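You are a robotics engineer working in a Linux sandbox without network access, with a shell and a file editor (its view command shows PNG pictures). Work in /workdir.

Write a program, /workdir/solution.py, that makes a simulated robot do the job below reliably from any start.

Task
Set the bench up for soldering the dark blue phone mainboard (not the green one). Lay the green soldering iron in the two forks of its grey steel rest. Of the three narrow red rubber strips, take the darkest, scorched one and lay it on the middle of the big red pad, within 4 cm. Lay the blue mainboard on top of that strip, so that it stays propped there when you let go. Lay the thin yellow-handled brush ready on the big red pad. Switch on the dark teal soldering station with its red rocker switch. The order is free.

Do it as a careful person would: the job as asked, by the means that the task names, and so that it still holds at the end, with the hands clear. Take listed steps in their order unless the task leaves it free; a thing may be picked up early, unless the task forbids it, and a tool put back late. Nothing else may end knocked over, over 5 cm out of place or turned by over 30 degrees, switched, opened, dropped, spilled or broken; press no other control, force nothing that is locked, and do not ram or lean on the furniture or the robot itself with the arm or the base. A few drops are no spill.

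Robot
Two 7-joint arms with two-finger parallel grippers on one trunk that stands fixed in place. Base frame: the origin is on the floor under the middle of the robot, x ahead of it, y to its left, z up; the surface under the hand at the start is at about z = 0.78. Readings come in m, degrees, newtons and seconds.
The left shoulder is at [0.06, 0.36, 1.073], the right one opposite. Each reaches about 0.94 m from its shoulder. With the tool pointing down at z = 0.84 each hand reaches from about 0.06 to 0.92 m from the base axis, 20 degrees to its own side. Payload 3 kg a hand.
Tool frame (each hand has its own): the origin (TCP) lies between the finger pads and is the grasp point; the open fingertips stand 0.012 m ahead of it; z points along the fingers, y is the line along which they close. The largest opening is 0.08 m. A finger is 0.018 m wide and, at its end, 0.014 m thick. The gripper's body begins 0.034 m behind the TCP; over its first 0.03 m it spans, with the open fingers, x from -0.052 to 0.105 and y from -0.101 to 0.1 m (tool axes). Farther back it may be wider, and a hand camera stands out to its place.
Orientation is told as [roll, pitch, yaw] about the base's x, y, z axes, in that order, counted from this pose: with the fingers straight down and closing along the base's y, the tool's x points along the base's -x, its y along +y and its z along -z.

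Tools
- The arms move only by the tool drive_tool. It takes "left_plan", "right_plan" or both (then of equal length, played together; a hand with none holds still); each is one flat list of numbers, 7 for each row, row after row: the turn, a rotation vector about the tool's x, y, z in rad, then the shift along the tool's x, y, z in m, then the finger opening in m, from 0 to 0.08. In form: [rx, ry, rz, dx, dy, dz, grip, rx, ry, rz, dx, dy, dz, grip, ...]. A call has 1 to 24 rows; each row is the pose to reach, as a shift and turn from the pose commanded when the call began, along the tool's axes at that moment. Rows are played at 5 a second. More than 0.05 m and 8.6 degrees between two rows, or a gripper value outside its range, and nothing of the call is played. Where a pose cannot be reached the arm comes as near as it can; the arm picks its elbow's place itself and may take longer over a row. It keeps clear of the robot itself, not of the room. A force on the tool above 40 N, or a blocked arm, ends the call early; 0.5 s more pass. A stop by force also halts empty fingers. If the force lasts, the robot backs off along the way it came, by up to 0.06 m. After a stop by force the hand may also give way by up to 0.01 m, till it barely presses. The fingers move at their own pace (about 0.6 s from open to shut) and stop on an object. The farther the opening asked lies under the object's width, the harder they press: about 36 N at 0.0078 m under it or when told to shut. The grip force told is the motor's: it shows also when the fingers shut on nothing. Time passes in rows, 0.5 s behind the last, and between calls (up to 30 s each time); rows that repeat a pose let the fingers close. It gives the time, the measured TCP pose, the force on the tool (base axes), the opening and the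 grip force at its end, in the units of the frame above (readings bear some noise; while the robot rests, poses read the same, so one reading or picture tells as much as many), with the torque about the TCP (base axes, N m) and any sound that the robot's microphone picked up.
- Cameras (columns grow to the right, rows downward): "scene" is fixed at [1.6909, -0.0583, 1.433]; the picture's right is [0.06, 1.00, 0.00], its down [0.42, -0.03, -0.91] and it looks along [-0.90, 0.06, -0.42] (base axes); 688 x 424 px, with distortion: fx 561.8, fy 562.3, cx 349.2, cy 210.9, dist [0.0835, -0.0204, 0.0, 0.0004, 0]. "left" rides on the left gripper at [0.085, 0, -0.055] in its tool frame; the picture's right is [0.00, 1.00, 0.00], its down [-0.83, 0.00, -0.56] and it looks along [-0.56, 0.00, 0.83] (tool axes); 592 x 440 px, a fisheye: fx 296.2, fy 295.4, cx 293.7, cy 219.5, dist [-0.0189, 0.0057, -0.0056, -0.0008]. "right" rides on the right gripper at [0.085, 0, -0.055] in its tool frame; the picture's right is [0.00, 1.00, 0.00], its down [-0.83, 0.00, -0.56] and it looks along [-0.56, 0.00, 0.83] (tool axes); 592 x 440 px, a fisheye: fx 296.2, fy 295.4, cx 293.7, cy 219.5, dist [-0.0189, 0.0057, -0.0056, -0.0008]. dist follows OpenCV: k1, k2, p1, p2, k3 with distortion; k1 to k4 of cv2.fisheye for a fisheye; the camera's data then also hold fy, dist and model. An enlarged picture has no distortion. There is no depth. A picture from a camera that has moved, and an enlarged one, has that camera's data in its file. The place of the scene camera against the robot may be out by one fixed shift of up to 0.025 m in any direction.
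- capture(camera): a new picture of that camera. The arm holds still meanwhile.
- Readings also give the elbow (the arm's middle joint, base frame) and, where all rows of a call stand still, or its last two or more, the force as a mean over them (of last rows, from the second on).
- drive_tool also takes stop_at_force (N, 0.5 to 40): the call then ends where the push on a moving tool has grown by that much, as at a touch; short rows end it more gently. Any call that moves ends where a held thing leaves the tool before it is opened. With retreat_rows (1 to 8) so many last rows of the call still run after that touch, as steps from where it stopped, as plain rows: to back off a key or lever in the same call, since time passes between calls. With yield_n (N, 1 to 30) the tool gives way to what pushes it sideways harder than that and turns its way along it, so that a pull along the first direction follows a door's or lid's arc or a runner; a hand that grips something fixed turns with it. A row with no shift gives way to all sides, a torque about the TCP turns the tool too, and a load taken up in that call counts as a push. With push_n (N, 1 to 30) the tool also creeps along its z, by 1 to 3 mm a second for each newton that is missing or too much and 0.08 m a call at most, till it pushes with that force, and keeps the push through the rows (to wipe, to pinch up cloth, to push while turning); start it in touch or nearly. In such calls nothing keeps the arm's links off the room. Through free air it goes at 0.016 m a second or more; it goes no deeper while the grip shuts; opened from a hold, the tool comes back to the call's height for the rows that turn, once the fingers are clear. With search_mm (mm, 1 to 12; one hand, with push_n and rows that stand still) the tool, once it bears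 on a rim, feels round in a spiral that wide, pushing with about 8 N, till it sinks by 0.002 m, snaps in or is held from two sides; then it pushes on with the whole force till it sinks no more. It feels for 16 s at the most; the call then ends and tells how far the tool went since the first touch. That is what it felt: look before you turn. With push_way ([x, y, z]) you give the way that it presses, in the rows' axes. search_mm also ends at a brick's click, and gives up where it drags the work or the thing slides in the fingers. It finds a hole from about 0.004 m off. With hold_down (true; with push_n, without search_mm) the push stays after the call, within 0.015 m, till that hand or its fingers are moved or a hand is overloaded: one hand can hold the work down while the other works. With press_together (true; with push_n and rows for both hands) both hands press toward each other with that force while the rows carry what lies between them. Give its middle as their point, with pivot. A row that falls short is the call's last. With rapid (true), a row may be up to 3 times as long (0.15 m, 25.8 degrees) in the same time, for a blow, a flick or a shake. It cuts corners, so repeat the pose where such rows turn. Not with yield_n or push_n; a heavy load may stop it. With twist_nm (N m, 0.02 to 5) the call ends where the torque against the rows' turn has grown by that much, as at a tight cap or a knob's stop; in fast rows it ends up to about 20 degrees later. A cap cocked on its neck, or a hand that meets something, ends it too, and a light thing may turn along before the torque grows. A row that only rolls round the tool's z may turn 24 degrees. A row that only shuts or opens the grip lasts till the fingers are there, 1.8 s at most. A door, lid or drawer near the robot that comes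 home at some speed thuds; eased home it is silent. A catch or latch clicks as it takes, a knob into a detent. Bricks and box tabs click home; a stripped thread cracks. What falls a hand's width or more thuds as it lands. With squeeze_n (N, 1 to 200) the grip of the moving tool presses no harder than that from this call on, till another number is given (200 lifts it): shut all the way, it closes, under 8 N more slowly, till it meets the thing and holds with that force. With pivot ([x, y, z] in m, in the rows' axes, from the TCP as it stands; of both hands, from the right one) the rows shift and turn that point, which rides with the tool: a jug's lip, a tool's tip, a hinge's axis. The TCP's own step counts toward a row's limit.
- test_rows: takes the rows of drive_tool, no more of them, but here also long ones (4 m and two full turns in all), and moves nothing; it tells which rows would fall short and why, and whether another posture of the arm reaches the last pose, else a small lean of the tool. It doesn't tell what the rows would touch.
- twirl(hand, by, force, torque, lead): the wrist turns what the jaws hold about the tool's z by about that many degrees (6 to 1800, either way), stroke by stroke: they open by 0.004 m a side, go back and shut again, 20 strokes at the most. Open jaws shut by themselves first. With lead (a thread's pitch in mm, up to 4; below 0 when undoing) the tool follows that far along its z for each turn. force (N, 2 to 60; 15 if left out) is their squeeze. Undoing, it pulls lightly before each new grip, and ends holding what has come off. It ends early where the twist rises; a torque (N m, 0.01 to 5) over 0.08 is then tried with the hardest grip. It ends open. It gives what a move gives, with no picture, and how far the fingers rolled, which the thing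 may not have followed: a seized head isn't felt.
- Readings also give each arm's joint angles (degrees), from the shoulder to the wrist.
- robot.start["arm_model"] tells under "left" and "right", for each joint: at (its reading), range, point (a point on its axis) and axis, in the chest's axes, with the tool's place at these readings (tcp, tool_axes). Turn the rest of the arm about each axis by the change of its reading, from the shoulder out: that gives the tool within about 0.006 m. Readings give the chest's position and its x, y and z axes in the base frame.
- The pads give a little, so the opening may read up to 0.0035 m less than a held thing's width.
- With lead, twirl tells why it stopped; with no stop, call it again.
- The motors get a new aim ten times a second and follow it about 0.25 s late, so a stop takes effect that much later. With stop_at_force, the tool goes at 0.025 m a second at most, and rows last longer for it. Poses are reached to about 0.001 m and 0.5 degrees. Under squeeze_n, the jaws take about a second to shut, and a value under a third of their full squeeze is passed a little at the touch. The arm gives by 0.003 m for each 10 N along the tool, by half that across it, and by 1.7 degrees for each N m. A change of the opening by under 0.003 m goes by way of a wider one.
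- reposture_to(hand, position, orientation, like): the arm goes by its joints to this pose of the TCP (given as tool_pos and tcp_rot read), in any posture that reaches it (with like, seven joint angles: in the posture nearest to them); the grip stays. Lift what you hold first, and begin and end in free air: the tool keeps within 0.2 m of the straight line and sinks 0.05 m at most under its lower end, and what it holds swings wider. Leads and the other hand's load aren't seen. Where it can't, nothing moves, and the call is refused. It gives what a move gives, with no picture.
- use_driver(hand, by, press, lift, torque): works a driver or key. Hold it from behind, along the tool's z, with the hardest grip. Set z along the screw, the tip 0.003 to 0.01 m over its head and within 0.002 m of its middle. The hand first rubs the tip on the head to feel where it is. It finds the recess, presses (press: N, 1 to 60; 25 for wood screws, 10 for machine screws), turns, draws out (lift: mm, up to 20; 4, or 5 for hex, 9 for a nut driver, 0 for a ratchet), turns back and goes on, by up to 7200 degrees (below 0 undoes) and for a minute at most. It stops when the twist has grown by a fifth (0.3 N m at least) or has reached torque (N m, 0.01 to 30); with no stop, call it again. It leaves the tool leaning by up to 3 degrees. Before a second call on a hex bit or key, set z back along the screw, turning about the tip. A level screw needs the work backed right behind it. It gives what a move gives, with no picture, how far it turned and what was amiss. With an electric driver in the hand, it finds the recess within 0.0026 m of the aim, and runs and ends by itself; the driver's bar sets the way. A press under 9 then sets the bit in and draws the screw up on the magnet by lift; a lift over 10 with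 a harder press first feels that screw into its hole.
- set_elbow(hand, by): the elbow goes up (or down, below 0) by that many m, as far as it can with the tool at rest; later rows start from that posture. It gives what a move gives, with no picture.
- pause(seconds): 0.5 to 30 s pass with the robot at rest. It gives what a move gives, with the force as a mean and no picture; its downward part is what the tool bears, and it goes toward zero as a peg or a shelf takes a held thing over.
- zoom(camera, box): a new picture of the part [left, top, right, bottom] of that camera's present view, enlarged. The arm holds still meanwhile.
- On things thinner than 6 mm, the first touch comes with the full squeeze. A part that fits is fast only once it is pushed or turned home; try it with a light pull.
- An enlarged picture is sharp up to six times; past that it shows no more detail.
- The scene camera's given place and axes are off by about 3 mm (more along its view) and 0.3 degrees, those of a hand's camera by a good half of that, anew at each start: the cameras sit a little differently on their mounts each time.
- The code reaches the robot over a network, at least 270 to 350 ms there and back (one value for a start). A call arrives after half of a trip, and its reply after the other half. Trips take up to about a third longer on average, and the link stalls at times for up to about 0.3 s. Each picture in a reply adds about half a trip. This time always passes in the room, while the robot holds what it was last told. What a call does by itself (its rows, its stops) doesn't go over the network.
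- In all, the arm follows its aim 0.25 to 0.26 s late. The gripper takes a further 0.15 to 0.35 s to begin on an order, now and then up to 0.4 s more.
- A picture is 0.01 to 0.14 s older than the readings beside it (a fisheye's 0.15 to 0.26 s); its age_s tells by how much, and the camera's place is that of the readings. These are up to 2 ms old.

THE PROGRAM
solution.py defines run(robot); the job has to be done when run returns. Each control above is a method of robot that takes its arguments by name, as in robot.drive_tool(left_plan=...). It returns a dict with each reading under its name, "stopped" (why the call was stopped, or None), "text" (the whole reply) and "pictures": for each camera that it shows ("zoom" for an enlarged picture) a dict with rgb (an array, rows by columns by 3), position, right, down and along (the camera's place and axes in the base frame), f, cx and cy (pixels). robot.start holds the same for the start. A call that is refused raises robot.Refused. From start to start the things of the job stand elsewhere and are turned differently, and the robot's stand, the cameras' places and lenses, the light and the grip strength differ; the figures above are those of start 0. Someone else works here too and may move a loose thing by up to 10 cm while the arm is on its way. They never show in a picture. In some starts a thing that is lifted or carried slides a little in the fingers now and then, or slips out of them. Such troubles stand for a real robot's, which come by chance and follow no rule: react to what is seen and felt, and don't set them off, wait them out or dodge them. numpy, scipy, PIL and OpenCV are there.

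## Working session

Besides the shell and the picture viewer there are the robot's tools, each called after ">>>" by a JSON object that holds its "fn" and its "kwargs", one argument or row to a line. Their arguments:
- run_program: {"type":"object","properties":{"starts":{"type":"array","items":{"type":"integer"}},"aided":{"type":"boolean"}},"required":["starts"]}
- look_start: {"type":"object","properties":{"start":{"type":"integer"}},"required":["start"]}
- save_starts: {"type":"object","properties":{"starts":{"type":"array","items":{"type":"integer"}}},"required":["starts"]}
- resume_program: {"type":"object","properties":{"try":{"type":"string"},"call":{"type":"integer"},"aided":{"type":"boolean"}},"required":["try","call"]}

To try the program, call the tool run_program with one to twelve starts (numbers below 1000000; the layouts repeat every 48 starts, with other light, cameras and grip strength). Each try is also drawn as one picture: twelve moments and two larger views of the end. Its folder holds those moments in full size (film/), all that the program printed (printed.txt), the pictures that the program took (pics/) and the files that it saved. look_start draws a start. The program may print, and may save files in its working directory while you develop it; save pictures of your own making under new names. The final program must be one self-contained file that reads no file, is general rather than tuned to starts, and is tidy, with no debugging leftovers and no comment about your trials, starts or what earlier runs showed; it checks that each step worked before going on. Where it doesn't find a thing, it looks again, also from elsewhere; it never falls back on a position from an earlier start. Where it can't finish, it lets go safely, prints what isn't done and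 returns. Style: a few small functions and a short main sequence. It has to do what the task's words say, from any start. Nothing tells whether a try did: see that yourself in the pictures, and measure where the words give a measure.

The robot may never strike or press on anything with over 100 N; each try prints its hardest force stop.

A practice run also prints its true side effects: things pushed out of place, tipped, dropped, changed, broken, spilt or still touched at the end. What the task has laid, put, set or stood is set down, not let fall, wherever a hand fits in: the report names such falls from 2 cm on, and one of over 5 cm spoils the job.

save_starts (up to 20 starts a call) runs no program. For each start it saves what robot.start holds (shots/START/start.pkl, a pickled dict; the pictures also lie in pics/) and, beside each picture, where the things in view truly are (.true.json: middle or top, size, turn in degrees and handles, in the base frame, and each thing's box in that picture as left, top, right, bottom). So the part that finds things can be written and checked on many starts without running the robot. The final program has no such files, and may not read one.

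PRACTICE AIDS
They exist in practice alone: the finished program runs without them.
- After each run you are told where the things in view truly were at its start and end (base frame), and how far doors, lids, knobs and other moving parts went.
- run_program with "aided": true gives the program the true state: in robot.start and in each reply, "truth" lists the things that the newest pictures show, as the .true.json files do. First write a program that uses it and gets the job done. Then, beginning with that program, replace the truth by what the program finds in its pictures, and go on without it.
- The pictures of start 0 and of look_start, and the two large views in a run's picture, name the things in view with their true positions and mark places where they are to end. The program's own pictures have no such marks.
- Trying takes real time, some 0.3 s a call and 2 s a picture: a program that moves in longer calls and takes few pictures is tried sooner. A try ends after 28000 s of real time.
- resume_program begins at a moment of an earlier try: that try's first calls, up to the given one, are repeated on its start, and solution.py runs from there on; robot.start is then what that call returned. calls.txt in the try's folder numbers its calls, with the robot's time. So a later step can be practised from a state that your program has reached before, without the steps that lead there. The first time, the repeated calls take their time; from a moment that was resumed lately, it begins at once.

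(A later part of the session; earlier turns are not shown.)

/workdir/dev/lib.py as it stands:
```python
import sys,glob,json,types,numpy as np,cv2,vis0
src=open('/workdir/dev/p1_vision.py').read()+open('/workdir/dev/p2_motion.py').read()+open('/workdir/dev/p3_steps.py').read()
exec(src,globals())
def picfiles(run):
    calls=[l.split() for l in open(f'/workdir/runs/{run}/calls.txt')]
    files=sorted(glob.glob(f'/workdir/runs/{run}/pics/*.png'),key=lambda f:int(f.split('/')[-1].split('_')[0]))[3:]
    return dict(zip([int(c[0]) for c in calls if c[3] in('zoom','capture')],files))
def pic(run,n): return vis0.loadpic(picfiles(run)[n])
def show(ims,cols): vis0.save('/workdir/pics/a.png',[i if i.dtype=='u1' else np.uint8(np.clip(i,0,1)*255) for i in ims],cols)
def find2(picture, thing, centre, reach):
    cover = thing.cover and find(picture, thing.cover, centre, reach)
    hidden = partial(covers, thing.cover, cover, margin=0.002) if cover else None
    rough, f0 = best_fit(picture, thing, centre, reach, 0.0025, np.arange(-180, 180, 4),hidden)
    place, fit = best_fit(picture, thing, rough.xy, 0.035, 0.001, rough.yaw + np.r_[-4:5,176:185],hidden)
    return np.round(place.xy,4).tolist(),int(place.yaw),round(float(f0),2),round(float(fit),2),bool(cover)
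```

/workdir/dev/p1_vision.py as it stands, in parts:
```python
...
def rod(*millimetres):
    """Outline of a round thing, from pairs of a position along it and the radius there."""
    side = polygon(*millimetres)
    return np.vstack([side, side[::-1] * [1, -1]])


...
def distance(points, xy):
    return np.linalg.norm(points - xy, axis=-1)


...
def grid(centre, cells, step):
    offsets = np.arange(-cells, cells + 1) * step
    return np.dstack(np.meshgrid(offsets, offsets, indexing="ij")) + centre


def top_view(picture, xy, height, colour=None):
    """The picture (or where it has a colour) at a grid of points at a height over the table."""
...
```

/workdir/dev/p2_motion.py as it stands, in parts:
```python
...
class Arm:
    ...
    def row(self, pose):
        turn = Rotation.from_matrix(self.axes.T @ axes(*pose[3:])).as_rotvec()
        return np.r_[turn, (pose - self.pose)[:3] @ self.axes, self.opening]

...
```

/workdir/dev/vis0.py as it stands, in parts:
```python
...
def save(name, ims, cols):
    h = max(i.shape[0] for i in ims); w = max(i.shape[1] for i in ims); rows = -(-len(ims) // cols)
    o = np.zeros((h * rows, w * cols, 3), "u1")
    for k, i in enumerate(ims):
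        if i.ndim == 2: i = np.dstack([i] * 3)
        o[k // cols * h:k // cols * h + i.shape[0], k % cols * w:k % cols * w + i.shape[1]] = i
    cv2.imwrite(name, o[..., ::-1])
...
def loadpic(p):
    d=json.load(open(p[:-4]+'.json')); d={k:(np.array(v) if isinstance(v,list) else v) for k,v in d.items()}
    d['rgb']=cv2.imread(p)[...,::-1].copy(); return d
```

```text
truly, at the end (base frame, m): soldering iron middle [0.294, -0.242, 0.811], turned -91.0 degrees; iron rest top [0.297, -0.255, 0.804], turned -90.0 degrees; scorched rubber block middle [0.292, -0.04, 0.792], turned 99.0 degrees; red soldering pad middle [0.322, -0.03, 0.785], turned -92.0 degrees; blue phone mainboard middle [0.291, -0.041, 0.798], turned 100.0 degrees; yellow flux brush middle [0.324, 0.049, 0.792], turned -12.0 degrees; soldering station switch middle [0.556, -0.218, 0.83], turned to 12.0 degrees (shut -12.0, open 12.0); white earbud middle [0.42, 0.019, 0.791], turned -102.0 degrees; white ear tip middle [0.432, 0.052, 0.789], turned -87.0 degrees; earpiece speaker middle [0.407, 0.006, 0.789], turned -66.0 degrees; earbud cell middle [0.425, 0.054, 0.785], turned -101.0 degrees; taped sensor middle [0.425, 0.042, 0.785], turned -94.0 degrees; plastic pry stick middle [0.427, -0.007, 0.79], turned -28.0 degrees; long rubber block middle [0.367, 0.125, 0.787], turned 0.0 degrees; silicone work mat middle [0.364, -0.016, 0.784], turned -92.0 degrees; large shield can middle [0.455, 0.059, 0.784], turned -75.0 degrees
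truly, parts that move: soldering station switch turns from -12 (shut) to 12 (open) degrees: -12 at the start, -12 to 12 on the way, 12 at the end; curing box lid turns from 0 (shut) to 100 (open) degrees: -0 at the start, -0 to -0 on the way, -0 at the end; temperature dial turns from 0 (shut) to 240 (open) degrees: 120 at the start, 120 to 120 on the way, 120 at the end; curing box button slides from 0 (shut) to 2 (open) mm: -0 at the start, -0 to -0 on the way, -0 at the end; fan rotor turns from 0 (shut) to 360 (open) degrees: -0 at the start, -0 to -0 on the way, -0 at the end; left mat lid turns from 0 (shut) to 130 (open) degrees: -0 at the start, -0 to -0 on the way, -0 at the end; middle mat lid turns from 0 (shut) to 130 (open) degrees: -0 at the start, -0 to -0 on the way, -0 at the end; right mat lid turns from 0 (shut) to 130 (open) degrees: -0 at the start, -0 to -0 on the way, -0 at the end
The bench is set up.

start 40: the program ran to its end; ended at 381 s after 143 calls; force stops 0; side effects: none; picture: runs/031_start40/film.png
truly, at the start (base frame, m): soldering iron middle [0.371, 0.003, 0.795], turned -101.0 degrees; iron rest top [0.397, -0.155, 0.804], turned -90.0 degrees; scorched rubber block middle [0.459, 0.195, 0.787], turned 0.0 degrees; red soldering pad middle [0.422, 0.07, 0.785], turned -92.0 degrees; blue phone mainboard middle [0.467, 0.15, 0.79], turned -164.0 degrees; yellow flux brush middle [0.695, 0.35, 0.784], turned -88.0 degrees; soldering station switch middle [0.656, -0.118, 0.83], turned to -12.0 degrees (shut -12.0, open 12.0); tan supply lead middle [0.465, 0.378, 0.845]; white supply lead middle [0.451, 0.38, 0.844]; temperature dial middle [0.664, -0.067, 0.839], turned to 120.0 degrees (shut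 0.0, open 240.0); beige supply lead middle [0.459, 0.388, 0.84]; red supply lead middle [0.438, 0.39, 0.832]; curing box lid middle [0.484, -0.221, 0.815], turned to -0.0 degrees (shut 0.0, open 100.0); fan rotor middle [0.635, -0.38, 0.847], turned to -0.0 degrees (shut 0.0, open 360.0); soldering station middle [0.67, -0.085, 0.804], turned -90.0 degrees; soldering iron cord middle [0.548, -0.173, 0.784]
truly, at the end (base frame, m): soldering iron middle [0.396, -0.14, 0.811], turned -91.0 degrees; iron rest top [0.397, -0.155, 0.804], turned -90.0 degrees; scorched rubber block middle [0.392, 0.074, 0.792], turned 59.0 degrees; red soldering pad middle [0.422, 0.07, 0.785], turned -92.0 degrees; blue phone mainboard middle [0.391, 0.071, 0.798], turned -121.0 degrees; yellow flux brush middle [0.423, 0.16, 0.792], turned 178.0 degrees; soldering station switch middle [0.656, -0.118, 0.83], turned to 11.9 degrees (shut -12.0, open 12.0); white earbud middle [0.52, 0.119, 0.791], turned -102.0 degrees; white ear tip middle [0.532, 0.152, 0.789], turned -87.0 degrees; earbud cell middle [0.525, 0.154, 0.785], turned -101.0 degrees; earpiece speaker middle [0.507, 0.106, 0.789], turned -66.0 degrees; taped sensor middle [0.525, 0.142, 0.785], turned -94.0 degrees; plastic pry stick middle [0.527, 0.093, 0.79], turned -28.0 degrees; long rubber block middle [0.467, 0.225, 0.787], turned 0.0 degrees; large shield can middle [0.555, 0.159, 0.784], turned -75.0 degrees; square lithium cell middle [0.553, 0.118, 0.785], turned -70.0 degrees
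truly, parts that move: soldering station switch turns from -12 (shut) to 12 (open) degrees: -12 at the start, -12 to 11.9 on the way, 11.9 at the end; temperature dial turns from 0 (shut) to 240 (open) degrees: 120 at the start, 120 to 120 on the way, 120 at the end; curing box lid turns from 0 (shut) to 100 (open) degrees: -0 at the start, -0 to -0 on the way, -0 at the end; fan rotor turns from 0 (shut) to 360 (open) degrees: -0 at the start, -0 to -0 on the way, -0 at the end; earbud case lid turns from 0 (shut) to 105 (open) degrees: -0 at the start, -0 to -0 on the way, -0 at the end; charger switch turns from -12 (shut) to 12 (open) degrees: -12 at the start, -12 to -12 on the way, -12 at the end; right mat lid turns from 0 (shut) to 130 (open) degrees: -0 at the start, -0 to -0 on the way, -0 at the end; tweezers arm turns from 0 (shut) to 5 (open) degrees: -0 at the start, -0 to -0 on the way, -0 at the end
The bench is set up.

start 41: the program ran to its end; ended at 377 s after 138 calls; force stops 0; side effects: none; picture: runs/031_start41/film.png
truly, at the start (base frame, m): soldering iron middle [0.321, -0.047, 0.795], turned -101.0 degrees; iron rest top [0.347, -0.205, 0.804], turned -90.0 degrees; scorched rubber block middle [0.409, 0.145, 0.787], turned 0.0 degrees; red soldering pad middle [0.372, 0.02, 0.785], turned -92.0 degrees; blue phone mainboard middle [0.397, 0.097, 0.79], turned -156.0 degrees; yellow flux brush middle [0.858, 0.359, 0.784], turned -77.0 degrees; soldering station switch middle [0.606, -0.168, 0.83], turned to -12.0 degrees (shut -12.0, open 12.0); temperature dial middle [0.614, -0.117, 0.839], turned to 120.0 degrees (shut 0.0, open 240.0); soldering station middle [0.62, -0.135, 0.804], turned -90.0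 degrees; soldering station cord middle [0.674, -0.231, 0.799]; curing box lid middle [0.434, -0.271, 0.815], turned to -0.0 degrees (shut 0.0, open 100.0); soldering iron cord middle [0.498, -0.223, 0.784]; fan rotor middle [0.585, -0.43, 0.847], turned to -0.0 degrees (shut 0.0, open 360.0); curing box cord middle [0.607, -0.339, 0.792]; paper warranty label middle [0.468, -0.176, 0.784], its own corners [[0.448, -0.167, 0.784], [0.473, -0.198, 0.782], [0.488, -0.185, 0.782], [0.463, -0.154, 0.784]], 100% lying open; spare part pack middle [0.481, -0.155, 0.782], turned 0.0 degrees
truly, at the end (base frame, m): soldering iron middle [0.345, -0.193, 0.811], turned -89.0 degrees; iron rest top [0.347, -0.205, 0.804], turned -90.0 degrees; scorched rubber block middle [0.342, 0.031, 0.792], turned -80.0 degrees; red soldering pad middle [0.372, 0.02, 0.785], turned -92.0 degrees; blue phone mainboard middle [0.338, 0.029, 0.798], turned 100.0 degrees; yellow flux brush middle [0.371, 0.099, 0.792], turned -1.0 degrees; soldering station switch middle [0.606, -0.168, 0.83], turned to 12.0 degrees (shut -12.0, open 12.0); long rubber block middle [0.417, 0.175, 0.787], turned 0.0 degrees; white ear tip middle [0.482, 0.102, 0.789], turned -87.0 degrees; earbud cell middle [0.475, 0.104, 0.785], turned -100.0 degrees; white earbud middle [0.47, 0.069, 0.791], turned -102.0 degrees; taped sensor middle [0.475, 0.092, 0.785], turned -94.0 degrees; earpiece speaker middle [0.457, 0.056, 0.789], turned -66.0 degrees; camera bracket middle [0.506, 0.15, 0.784], turned -92.0 degrees; large shield can middle [0.505, 0.109, 0.784], turned -75.0 degrees; charging board middle [0.353, 0.214, 0.781], turned -28.0 degrees
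truly, parts that move: soldering station switch turns from -12 (shut) to 12 (open) degrees: -12 at the start, -12 to 12 on the way, 12 at the end; temperature dial turns from 0 (shut) to 240 (open) degrees: 120 at the start, 120 to 120 on the way, 120 at the end; curing box lid turns from 0 (shut) to 100 (open) degrees: -0 at the start, -0 to -0 on the way, -0 at the end; fan rotor turns from 0 (shut) to 360 (open) degrees: -0 at the start, -0 to -0 on the way, -0 at the end; charger switch turns from -12 (shut) to 12 (open) degrees: -12 at the start, -12 to -12 on the way, -12 at the end; middle mat lid turns from 0 (shut) to 130 (open) degrees: -0 at the start, -0 to -0 on the way, -0 at the end; right mat lid turns from 0 (shut) to 130 (open) degrees: -0 at the start, -0 to -0 on the way, -0 at the end; left mat lid turns from 0 (shut) to 130 (open) degrees: -0 at the start, -0 to -0 on the way, -0 at the end
The bench is set up.

start 42: the program ran to its end; ended at 437 s after 161 calls; force stops 0; side effects: none; picture: runs/031_start42/film.png
truly, at the start (base frame, m): soldering iron middle [0.321, 0.003, 0.795], turned -101.0 degrees; iron rest top [0.347, -0.155, 0.804], turned -90.0 degrees; scorched rubber block middle [0.409, 0.195, 0.787], turned 0.0 degrees; red soldering pad middle [0.372, 0.07, 0.785], turned -92.0 degrees; blue phone mainboard middle [0.376, 0.15, 0.79], turned 5.0 degrees; yellow flux brush middle [0.645, 0.35, 0.784], turned -88.0 degrees; soldering station switch middle [0.606, -0.118, 0.83], turned to -12.0 degrees (shut -12.0, open 12.0); fan rotor middle [0.585, -0.38, 0.847], turned to -0.0 degrees (shut 0.0, open 360.0); curing box lid middle [0.434, -0.221, 0.815], turned to -0.0 degrees (shut 0.0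, open 100.0); curing box button middle [0.417, -0.302, 0.811], slid to -0.0 (shut 0.0, open 0.002); fume fan middle [0.57, -0.38, 0.842], turned -90.0 degrees; UV curing box middle [0.435, -0.239, 0.795], turned -90.0 degrees; temperature dial middle [0.614, -0.067, 0.839], turned to 120.0 degrees (shut 0.0, open 240.0); soldering iron cord middle [0.498, -0.173, 0.784]; curing box cord middle [0.607, -0.289, 0.792]; paper warranty label middle [0.463, -0.129, 0.783], its own corners [[0.444, -0.118, 0.783], [0.465, -0.151, 0.78], [0.482, -0.141, 0.781], [0.46, -0.107, 0.784]], 100% lying open
truly, at the end (base frame, m): soldering iron middle [0.348, -0.143, 0.811], turned -89.0 degrees; iron rest top [0.347, -0.155, 0.804], turned -90.0 degrees; scorched rubber block middle [0.343, 0.062, 0.792], turned 90.0 degrees; red soldering pad middle [0.372, 0.07, 0.785], turned -92.0 degrees; blue phone mainboard middle [0.341, 0.061, 0.798], turned -91.0 degrees; yellow flux brush middle [0.374, 0.148, 0.792], turned -172.0 degrees; soldering station switch middle [0.606, -0.118, 0.83], turned to 12.0 degrees (shut -12.0, open 12.0); long rubber block middle [0.417, 0.225, 0.787], turned 0.0 degrees; white ear tip middle [0.482, 0.152, 0.789], turned -87.0 degrees; earbud cell middle [0.475, 0.154, 0.785], turned -101.0 degrees; white earbud middle [0.47, 0.119, 0.791], turned -102.0 degrees; taped sensor middle [0.475, 0.142, 0.785], turned -94.0 degrees; earpiece speaker middle [0.457, 0.106, 0.789], turned -67.0 degrees; camera bracket middle [0.506, 0.201, 0.784], turned -92.0 degrees; large shield can middle [0.505, 0.159, 0.784], turned -75.0 degrees; plastic pry stick middle [0.477, 0.093, 0.79], turned -28.0 degrees
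truly, parts that move: soldering station switch turns from -12 (shut) to 12 (open) degrees: -12 at the start, -12 to 12 on the way, 12 at the end; fan rotor turns from 0 (shut) to 360 (open) degrees: -0 at the start, -0 to -0 on the way, -0 at the end; curing box lid turns from 0 (shut) to 100 (open) degrees: -0 at the start, -0 to -0 on the way, -0 at the end; curing box button slides from 0 (shut) to 2 (open) mm: -0 at the start, -0 to -0 on the way, -0 at the end; temperature dial turns from 0 (shut) to 240 (open) degrees: 120 at the start, 120 to 120 on the way, 120 at the end; heating plate dial turns from 0 (shut) to 240 (open) degrees: 0 at the start, 0 to 0 on the way, 0 at the end; heating plate switch turns from -12 (shut) to 12 (open) degrees: -12 at the start, -12 to -12 on the way, -12 at the end; right mat lid turns from 0 (shut) to 130 (open) degrees: -0 at the start, -0 to -0 on the way, -0 at the end
The bench is set up.

start 43: the program ran to its end; ended at 462 s after 179 calls; force stops 0; side effects: none; picture: runs/031_start43/film.png
truly, at the start (base frame, m): soldering iron middle [0.271, 0.003, 0.795], turned -101.0 degrees; iron rest top [0.297, -0.155, 0.804], turned -90.0 degrees; scorched rubber block middle [0.359, 0.195, 0.787], turned 0.0 degrees; red soldering pad middle [0.322, 0.07, 0.785], turned -92.0 degrees; blue phone mainboard middle [0.275, 0.12, 0.79], turned -73.0 degrees; yellow flux brush middle [0.791, 0.256, 0.784], turned 105.0 degrees; soldering station switch middle [0.556, -0.118, 0.83], turned to -12.0 degrees (shut -12.0, open 12.0); charger switch middle [0.49, 0.575, 0.987], turned to -12.0 degrees (shut -12.0, open 12.0); temperature dial middle [0.564, -0.067, 0.839], turned to 120.0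 degrees (shut 0.0, open 240.0); soldering station middle [0.57, -0.085, 0.804], turned -90.0 degrees; alcohol dispenser middle [0.67, 0.44, 0.822], turned -85.0 degrees; tan supply lead middle [0.365, 0.378, 0.845]; board brush middle [0.541, 0.339, 0.786], turned -82.0 degrees; curing box lid middle [0.384, -0.221, 0.815], turned to -0.0 degrees (shut 0.0, open 100.0); red mask brush middle [0.622, 0.35, 0.784], turned -88.0 degrees; beige supply lead middle [0.359, 0.388, 0.84]
truly, at the end (base frame, m): soldering iron middle [0.294, -0.142, 0.811], turned -91.0 degrees; iron rest top [0.297, -0.156, 0.804], turned -90.0 degrees; scorched rubber block middle [0.292, 0.057, 0.792], turned 99.0 degrees; red soldering pad middle [0.322, 0.07, 0.785], turned -92.0 degrees; blue phone mainboard middle [0.29, 0.064, 0.798], turned -80.0 degrees; yellow flux brush middle [0.322, 0.147, 0.792], turned 178.0 degrees; soldering station switch middle [0.556, -0.118, 0.83], turned to 11.9 degrees (shut -12.0, open 12.0); white earbud middle [0.42, 0.119, 0.791], turned -102.0 degrees; earpiece speaker middle [0.407, 0.106, 0.789], turned -66.0 degrees; white ear tip middle [0.432, 0.152, 0.789], turned -87.0 degrees; earbud cell middle [0.425, 0.154, 0.785], turned -101.0 degrees; taped sensor middle [0.425, 0.142, 0.785], turned -94.0 degrees; charger switch middle [0.49, 0.575, 0.987], turned to -12.0 degrees (shut -12.0, open 12.0); plastic pry stick middle [0.427, 0.093, 0.79], turned -28.0 degrees; silicone work mat middle [0.364, 0.084, 0.784], turned -92.0 degrees; square lithium cell middle [0.453, 0.118, 0.785], turned -70.0 degrees
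truly, parts that move: soldering station switch turns from -12 (shut) to 12 (open) degrees: -12 at the start, -12 to 11.9 on the way, 11.9 at the end; charger switch turns from -12 (shut) to 12 (open) degrees: -12 at the start, -12 to -12 on the way, -12 at the end; temperature dial turns from 0 (shut) to 240 (open) degrees: 120 at the start, 120 to 120 on the way, 120 at the end; curing box lid turns from 0 (shut) to 100 (open) degrees: -0 at the start, -0 to -0 on the way, -0 at the end; right mat lid turns from 0 (shut) to 130 (open) degrees: -0 at the start, -0 to -0 on the way, -0 at the end; middle mat lid turns from 0 (shut) to 130 (open) degrees: -0 at the start, -0 to -0 on the way, -0 at the end; left mat lid turns from 0 (shut) to 130 (open) degrees: -0 at the start, -0 to -0 on the way, -0 at the end; tweezers arm turns from 0 (shut) to 5 (open) degrees: -0 at the start, -0 to -0 on the way, -0 at the end
The bench is set up.

start 44: the program ran to its end; ended at 461 s after 174 calls; force stops 0; side effects: none; picture: runs/031_start44/film.png
truly, at the start (base frame, m): soldering iron middle [0.321, -0.047, 0.795], turned -101.0 degrees; iron rest top [0.347, -0.205, 0.804], turned -90.0 degrees; scorched rubber block middle [0.409, 0.145, 0.787], turned 0.0 degrees; red soldering pad middle [0.372, 0.02, 0.785], turned -92.0 degrees; blue phone mainboard middle [0.405, 0.097, 0.79], turned -98.0 degrees; yellow flux brush middle [0.645, 0.3, 0.784], turned -88.0 degrees; soldering station switch middle [0.606, -0.168, 0.83], turned to -12.0 degrees (shut -12.0, open 12.0); fan rotor middle [0.585, -0.43, 0.847], turned to -0.0 degrees (shut 0.0, open 360.0); fume fan middle [0.57, -0.43, 0.842], turned -90.0 degrees; curing box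 lid middle [0.434, -0.271, 0.815], turned to -0.0 degrees (shut 0.0, open 100.0); curing box cord middle [0.607, -0.339, 0.792]; curing box button middle [0.417, -0.351, 0.811], slid to -0.0 (shut 0.0, open 0.002); temperature dial middle [0.614, -0.117, 0.839], turned to 120.0 degrees (shut 0.0, open 240.0); UV curing box middle [0.435, -0.289, 0.795], turned -90.0 degrees; soldering iron cord middle [0.498, -0.223, 0.784]; soldering station cord middle [0.674, -0.23, 0.799]
truly, at the end (base frame, m): soldering iron middle [0.344, -0.189, 0.811], turned -91.0 degrees; iron rest top [0.347, -0.205, 0.804], turned -90.0 degrees; scorched rubber block middle [0.361, 0.047, 0.792], turned 19.0 degrees; red soldering pad middle [0.372, 0.02, 0.785], turned -92.0 degrees; blue phone mainboard middle [0.361, 0.048, 0.798], turned -161.0 degrees; yellow flux brush middle [0.377, 0.113, 0.792], turned -2.0 degrees; soldering station switch middle [0.606, -0.168, 0.83], turned to 12.0 degrees (shut -12.0, open 12.0); long rubber block middle [0.417, 0.176, 0.787], turned -1.0 degrees; white ear tip middle [0.483, 0.102, 0.789], turned -87.0 degrees; earbud cell middle [0.475, 0.104, 0.785], turned -101.0 degrees; tan supply lead middle [0.415, 0.328, 0.845]; taped sensor middle [0.475, 0.092, 0.785], turned -94.0 degrees; white earbud middle [0.47, 0.069, 0.791], turned -102.0 degrees; camera bracket middle [0.506, 0.151, 0.784], turned -92.0 degrees; white supply lead middle [0.401, 0.33, 0.844]; loudspeaker module middle [0.396, 0.246, 0.785], turned -28.0 degrees
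truly, parts that move: soldering station switch turns from -12 (shut) to 12 (open) degrees: -12 at the start, -12 to 12 on the way, 12 at the end; fan rotor turns from 0 (shut) to 360 (open) degrees: -0 at the start, -0 to -0 on the way, -0 at the end; curing box lid turns from 0 (shut) to 100 (open) degrees: -0 at the start, -0 to -0 on the way, -0 at the end; curing box button slides from 0 (shut) to 2 (open) mm: -0 at the start, -0 to -0 on the way, -0 at the end; temperature dial turns from 0 (shut) to 240 (open) degrees: 120 at the start, 120 to 120 on the way, 120 at the end; middle mat lid turns from 0 (shut) to 130 (open) degrees: -0 at the start, -0 to -0 on the way, -0 at the end; right mat lid turns from 0 (shut) to 130 (open) degrees: -0 at the start, -0 to -0 on the way, -0 at the end; left mat lid turns from 0 (shut) to 130 (open) degrees: -0 at the start, -0 to -0 on the way, -0 at the end
strip_on_pad: stopped in row 7 (left hand): the held thing left the tool; the commanded pose is now the measured one
strip_on_pad: stopped in row 8 (left hand): the held thing left the tool; the commanded pose is now the measured one
The bench is set up.

start 45: the program ran to its end; ended at 475 s after 185 calls; force stops 0; side effects: none; picture: runs/031_start45/film.png
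truly, at the start (base frame, m): soldering iron middle [0.371, -0.047, 0.795], turned -101.0 degrees; iron rest top [0.397, -0.205, 0.804], turned -90.0 degrees; scorched rubber block middle [0.459, 0.145, 0.787], turned 0.0 degrees; red soldering pad middle [0.422, 0.02, 0.785], turned -92.0 degrees; blue phone mainboard middle [0.375, 0.07, 0.79], turned -73.0 degrees; yellow flux brush middle [0.92, 0.349, 0.784], turned -97.0 degrees; soldering station switch middle [0.656, -0.168, 0.83], turned to -12.0 degrees (shut -12.0, open 12.0); temperature dial middle [0.664, -0.117, 0.839], turned to 120.0 degrees (shut 0.0, open 240.0); curing box lid middle [0.484, -0.271, 0.815], turned to -0.0 degrees (shut 0.0, open 100.0); red precision screwdriver middle [0.498, -0.108, 0.793], turned -97.0 degrees; paper warranty label middle [0.514, -0.178, 0.783], its own corners [[0.501, -0.16, 0.784], [0.508, -0.199, 0.78], [0.528, -0.196, 0.781], [0.521, -0.157, 0.784]], 100% lying open; right mat lid middle [0.545, -0.108, 0.788], turned to -0.0 degrees (shut 0.0, open 130.0); spare part pack middle [0.531, -0.155, 0.782], turned 0.0 degrees; soldering iron cord middle [0.548, -0.223, 0.784]; flat file middle [0.462, -0.102, 0.789], turned -83.0 degrees; black key flex middle [0.491, -0.1, 0.783], turned -94.0 degrees
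truly, at the end (base frame, m): soldering iron middle [0.397, -0.193, 0.811], turned -92.0 degrees; iron rest top [0.397, -0.206, 0.804], turned -90.0 degrees; scorched rubber block middle [0.393, 0.003, 0.792], turned 99.0 degrees; red soldering pad middle [0.422, 0.02, 0.785], turned -92.0 degrees; blue phone mainboard middle [0.395, 0.007, 0.798], turned -170.0 degrees; yellow flux brush middle [0.427, 0.098, 0.792], turned -172.0 degrees; soldering station switch middle [0.656, -0.168, 0.83], turned to 12.0 degrees (shut -12.0, open 12.0); tiny screw middle [0.477, 0.008, 0.789], turned -120.0 degrees; opened neckband module middle [0.528, 0.016, 0.791], turned -57.0 degrees; tweezers arm middle [0.461, -0.027, 0.793], turned to -0.0 degrees (shut 0.0, open 5.0); curved tweezers middle [0.462, -0.018, 0.792], turned -55.0 degrees; key flex strip middle [0.459, 0.003, 0.788], turned -42.0 degrees; earpiece speaker middle [0.507, 0.056, 0.789], turned -67.0 degrees; plastic pry stick middle [0.527, 0.043, 0.79], turned -28.0 degrees; small lithium cell middle [0.491, -0.031, 0.79], turned -140.0 degrees; white earbud middle [0.52, 0.069, 0.791], turned -102.0 degrees
truly, parts that move: soldering station switch turns from -12 (shut) to 12 (open) degrees: -12 at the start, -12 to 12 on the way, 12 at the end; temperature dial turns from 0 (shut) to 240 (open) degrees: 120 at the start, 120 to 120 on the way, 120 at the end; curing box lid turns from 0 (shut) to 100 (open) degrees: -0 at the start, -0 to -0 on the way, -0 at the end; right mat lid turns from 0 (shut) to 130 (open) degrees: -0 at the start, -0 to -0 on the way, -0 at the end; heating plate dial turns from 0 (shut) to 240 (open) degrees: 0 at the start, 0 to 0 on the way, 0 at the end; tweezers arm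 turns from 0 (shut) to 5 (open) degrees: -0 at the start, -0 to -0 on the way, -0 at the end; middle mat lid turns from 0 (shut) to 130 (open) degrees: -0 at the start, -0 to -0 on the way, -0 at the end; earbud case lid turns from 0 (shut) to 105 (open) degrees: -0 at the start, -0 to -0 on the way, -0 at the end
brush_on_pad: the fingers did not close well on the yellow brush
The bench is set up.

start 46: the program ran to its end; ended at 474 s after 181 calls; force stops 0; side effects: none; picture: runs/031_start46/film.png
truly, at the start (base frame, m): soldering iron middle [0.271, 0.003, 0.795], turned -101.0 degrees; iron rest top [0.297, -0.155, 0.804], turned -90.0 degrees; scorched rubber block middle [0.359, 0.195, 0.787], turned 0.0 degrees; red soldering pad middle [0.322, 0.07, 0.785], turned -92.0 degrees; blue phone mainboard middle [0.306, 0.15, 0.79], turned -105.0 degrees; yellow flux brush middle [0.772, 0.307, 0.784], turned -78.0 degrees; soldering station switch middle [0.556, -0.118, 0.83], turned to -12.0 degrees (shut -12.0, open 12.0); curing box plug middle [0.707, -0.285, 0.81], turned -90.0 degrees; soldering station plug middle [0.707, -0.195, 0.81], turned -90.0 degrees; fume fan middle [0.52, -0.38, 0.842], turned -90.0 degrees; fume fan plug middle [0.707, -0.375, 0.81], turned -90.0 degrees; curing box cord middle [0.557, -0.289, 0.792]; flux jar lid middle [0.55, 0.19, 0.801], turned -90.0 degrees; soldering station cord middle [0.624, -0.18, 0.799]; fume fan cord middle [0.621, -0.377, 0.799]; flux jar middle [0.55, 0.19, 0.791], turned -90.0 degrees
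truly, at the end (base frame, m): soldering iron middle [0.297, -0.144, 0.811], turned -90.0 degrees; iron rest top [0.297, -0.156, 0.804], turned -90.0 degrees; scorched rubber block middle [0.294, 0.079, 0.792], turned 90.0 degrees; red soldering pad middle [0.322, 0.07, 0.785], turned -92.0 degrees; blue phone mainboard middle [0.293, 0.088, 0.798], turned -92.0 degrees; yellow flux brush middle [0.329, 0.164, 0.792], turned -2.0 degrees; soldering station switch middle [0.556, -0.118, 0.83], turned to 11.9 degrees (shut -12.0, open 12.0); charger switch middle [0.49, 0.575, 0.987], turned to -12.0 degrees (shut -12.0, open 12.0); white ear tip middle [0.432, 0.152, 0.789], turned -87.0 degrees; white earbud middle [0.42, 0.119, 0.791], turned -102.0 degrees; earbud cell middle [0.425, 0.154, 0.785], turned -101.0 degrees; taped sensor middle [0.425, 0.142, 0.785], turned -94.0 degrees; earpiece speaker middle [0.407, 0.106, 0.789], turned -67.0 degrees; long rubber block middle [0.367, 0.225, 0.787], turned 0.0 degrees; plastic pry stick middle [0.427, 0.093, 0.79], turned -28.0 degrees; large shield can middle [0.455, 0.159, 0.784], turned -75.0 degrees
truly, parts that move: soldering station switch turns from -12 (shut) to 12 (open) degrees: -12 at the start, -12 to 11.9 on the way, 11.9 at the end; temperature dial turns from 0 (shut) to 240 (open) degrees: 120 at the start, 120 to 120 on the way, 120 at the end; right mat lid turns from 0 (shut) to 130 (open) degrees: -0 at the start, -0 to -0 on the way, -0 at the end; middle mat lid turns from 0 (shut) to 130 (open) degrees: -0 at the start, -0 to -0 on the way, -0 at the end; left mat lid turns from 0 (shut) to 130 (open) degrees: -0 at the start, -0 to -0 on the way, -0 at the end; curing box lid turns from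 0 (shut) to 100 (open) degrees: -0 at the start, -0 to -0 on the way, -0 at the end; tweezers arm turns from 0 (shut) to 5 (open) degrees: -0 at the start, -0 to -0 on the way, -0 at the end; charger switch turns from -12 (shut) to 12 (open) degrees: -12 at the start, -12 to -12 on the way, -12 at the end
The bench is set up.

start 47: the program ran to its end; ended at 376 s after 141 calls; force stops 0; side effects: none; picture: runs/031_start47/film.png
truly, at the start (base frame, m): soldering iron middle [0.371, -0.097, 0.795], turned -101.0 degrees; iron rest top [0.397, -0.255, 0.804], turned -90.0 degrees; scorched rubber block middle [0.459, 0.095, 0.787], turned 0.0 degrees; red soldering pad middle [0.422, -0.03, 0.785], turned -92.0 degrees; blue phone mainboard middle [0.453, 0.032, 0.79], turned -75.0 degrees; yellow flux brush middle [0.695, 0.25, 0.784], turned -88.0 degrees; soldering station switch middle [0.656, -0.218, 0.83], turned to -12.0 degrees (shut -12.0, open 12.0); temperature dial middle [0.664, -0.167, 0.839], turned to 120.0 degrees (shut 0.0, open 240.0); tan supply lead middle [0.465, 0.278, 0.845]; fan rotor middle [0.635, -0.48, 0.847], turned to -0.0 degrees (shut 0.0, open 360.0); soldering station cord middle [0.724, -0.281, 0.799]; soldering station middle [0.67, -0.185, 0.804], turned -90.0 degrees; curing box lid middle [0.484, -0.321, 0.815], turned to -0.0 degrees (shut 0.0, open 100.0); flux jar lid middle [0.65, 0.09, 0.801], turned -90.0 degrees; white supply lead middle [0.451, 0.28, 0.844]; curing box cord middle [0.657, -0.389, 0.792]
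truly, at the end (base frame, m): soldering iron middle [0.392, -0.241, 0.811], turned -92.0 degrees; iron rest top [0.397, -0.255, 0.804], turned -90.0 degrees; scorched rubber block middle [0.391, -0.037, 0.792], turned 89.0 degrees; red soldering pad middle [0.422, -0.03, 0.785], turned -92.0 degrees; blue phone mainboard middle [0.389, -0.037, 0.798], turned -94.0 degrees; yellow flux brush middle [0.425, 0.048, 0.792], turned -12.0 degrees; soldering station switch middle [0.656, -0.218, 0.83], turned to 11.9 degrees (shut -12.0, open 12.0); white earbud middle [0.52, 0.019, 0.791], turned -102.0 degrees; white ear tip middle [0.532, 0.052, 0.789], turned -87.0 degrees; earpiece speaker middle [0.507, 0.006, 0.789], turned -66.0 degrees; earbud cell middle [0.525, 0.054, 0.785], turned -100.0 degrees; taped sensor middle [0.525, 0.042, 0.785], turned -94.0 degrees; plastic pry stick middle [0.527, -0.007, 0.79], turned -28.0 degrees; silicone work mat middle [0.464, -0.016, 0.784], turned -92.0 degrees; square lithium cell middle [0.553, 0.018, 0.785], turned -70.0 degrees; large shield can middle [0.555, 0.059, 0.784], turned -75.0 degrees
truly, parts that move: soldering station switch turns from -12 (shut) to 12 (open) degrees: -12 at the start, -12 to 11.9 on the way, 11.9 at the end; temperature dial turns from 0 (shut) to 240 (open) degrees: 120 at the start, 120 to 120 on the way, 120 at the end; fan rotor turns from 0 (shut) to 360 (open) degrees: -0 at the start, -0 to -0 on the way, -0 at the end; curing box lid turns from 0 (shut) to 100 (open) degrees: -0 at the start, -0 to -0 on the way, -0 at the end; charger switch turns from -12 (shut) to 12 (open) degrees: -12 at the start, -12 to -12 on the way, -12 at the end; tweezers arm turns from 0 (shut) to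 5 (open) degrees: -0 at the start, -0 to -0 on the way, -0 at the end; left mat lid turns from 0 (shut) to 130 (open) degrees: -0 at the start, -0 to -0 on the way, -0 at the end; middle mat lid turns from 0 (shut) to 130 (open) degrees: -0 at the start, -0 to -0 on the way, -0 at the end
The bench is set up.
```

```bash
cd /workdir && cd dev && cat > t52.py <<'EOF'
from lib import *
pads={36:(.372,.02),37:(.422,.02),38:(.372,.07),39:(.322,-.03),40:(.422,.07),41:(.372,.02),42:(.372,.07),43:(.322,.07),44:(.372,.02),45:(.422,.02),46:(.322,.07),47:(.422,-.03)}
ims=[]
for s,c in pads.items():
    R=f'031_start{s}'; pf=picfiles(R); row=[]
    for cc,h,cells in ((np.array(c)+[-0.025,-0.215],0.03,75),(np.array(c),0.01,135)):
        for n in sorted(pf,reverse=True):
            p=vis0.loadpic(pf[n])
            if not p.get('model') and distance(p['position'][:2],cc)<0.11: break
        v,sh=top_view(p,grid(cc,135,0.001),h); v=np.uint8(np.clip(v*sh[...,None],0,1)*255)[35:235]
        row.append(v[:,30:240] if cells==75 else v)
    im=np.hstack(row).copy(); cv2.putText(im,str(s),(4,16),0,0.6,(255,255,0),2); ims.append(im)
vis0.save('/workdir/pics/end031.png',ims,3)
EOF
python t52.py; for s in 38 44 45; do echo $s; cat ../runs/031_start$s/printed.txt; done; head -5 ../runs/031_start44/calls.txt
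```

```text
38
iron_on_rest: stopped in row 7 (left hand): the held thing left the tool; the commanded pose is now the measured one
strip_on_pad: stopped in row 8 (right hand): the held thing left the tool; the commanded pose is now the measured one
The bench is set up.
44
strip_on_pad: stopped in row 7 (left hand): the held thing left the tool; the commanded pose is now the measured one
strip_on_pad: stopped in row 8 (left hand): the held thing left the tool; the commanded pose is now the measured one
The bench is set up.
45
brush_on_pad: the fingers did not close well on the yellow brush
The bench is set up.
1 2.3 s drive_tool
2 4.5 s reposture_to
3 9.4 s drive_tool
4 11.8 s drive_tool
5 12.1 s capture
```

View /workdir/pics/end031.png

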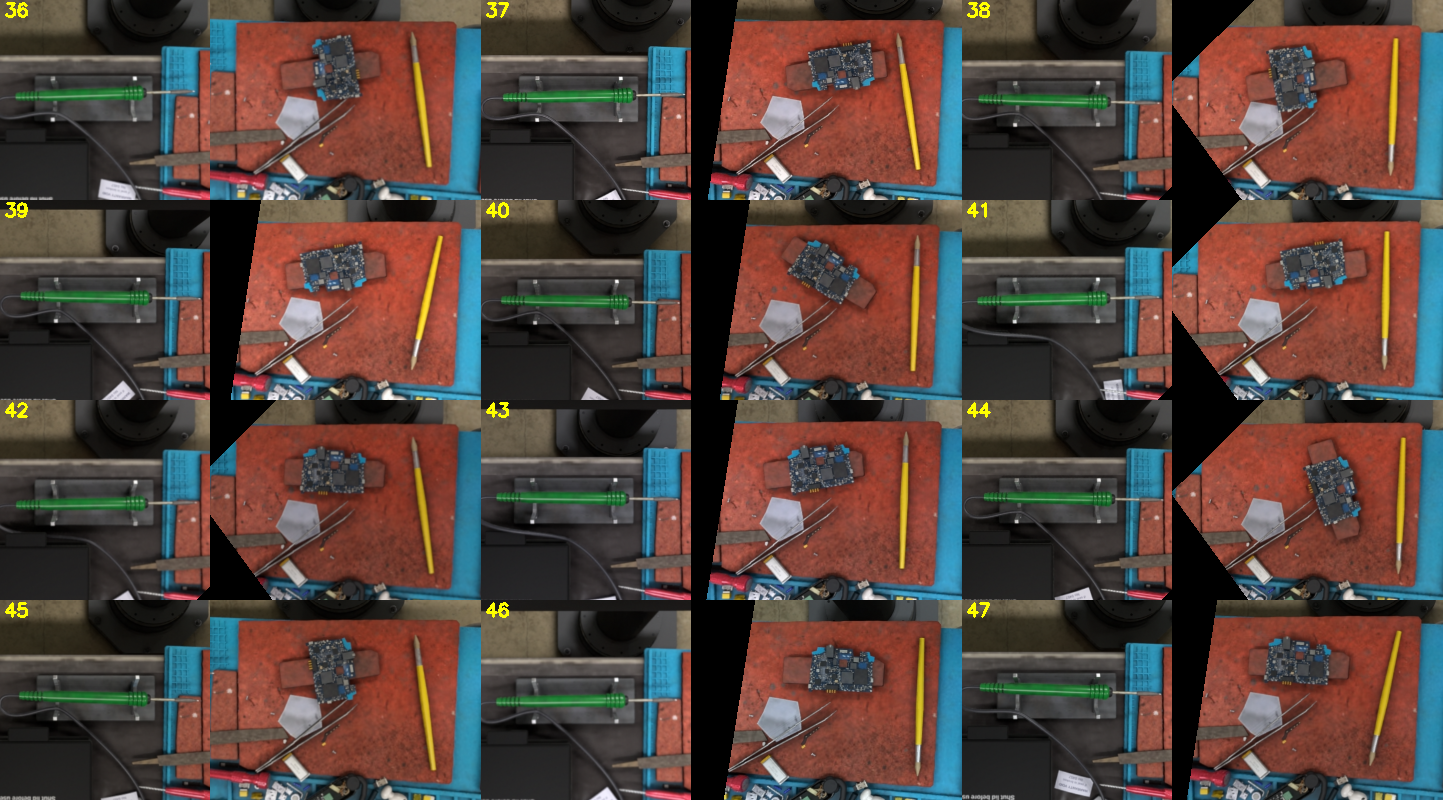

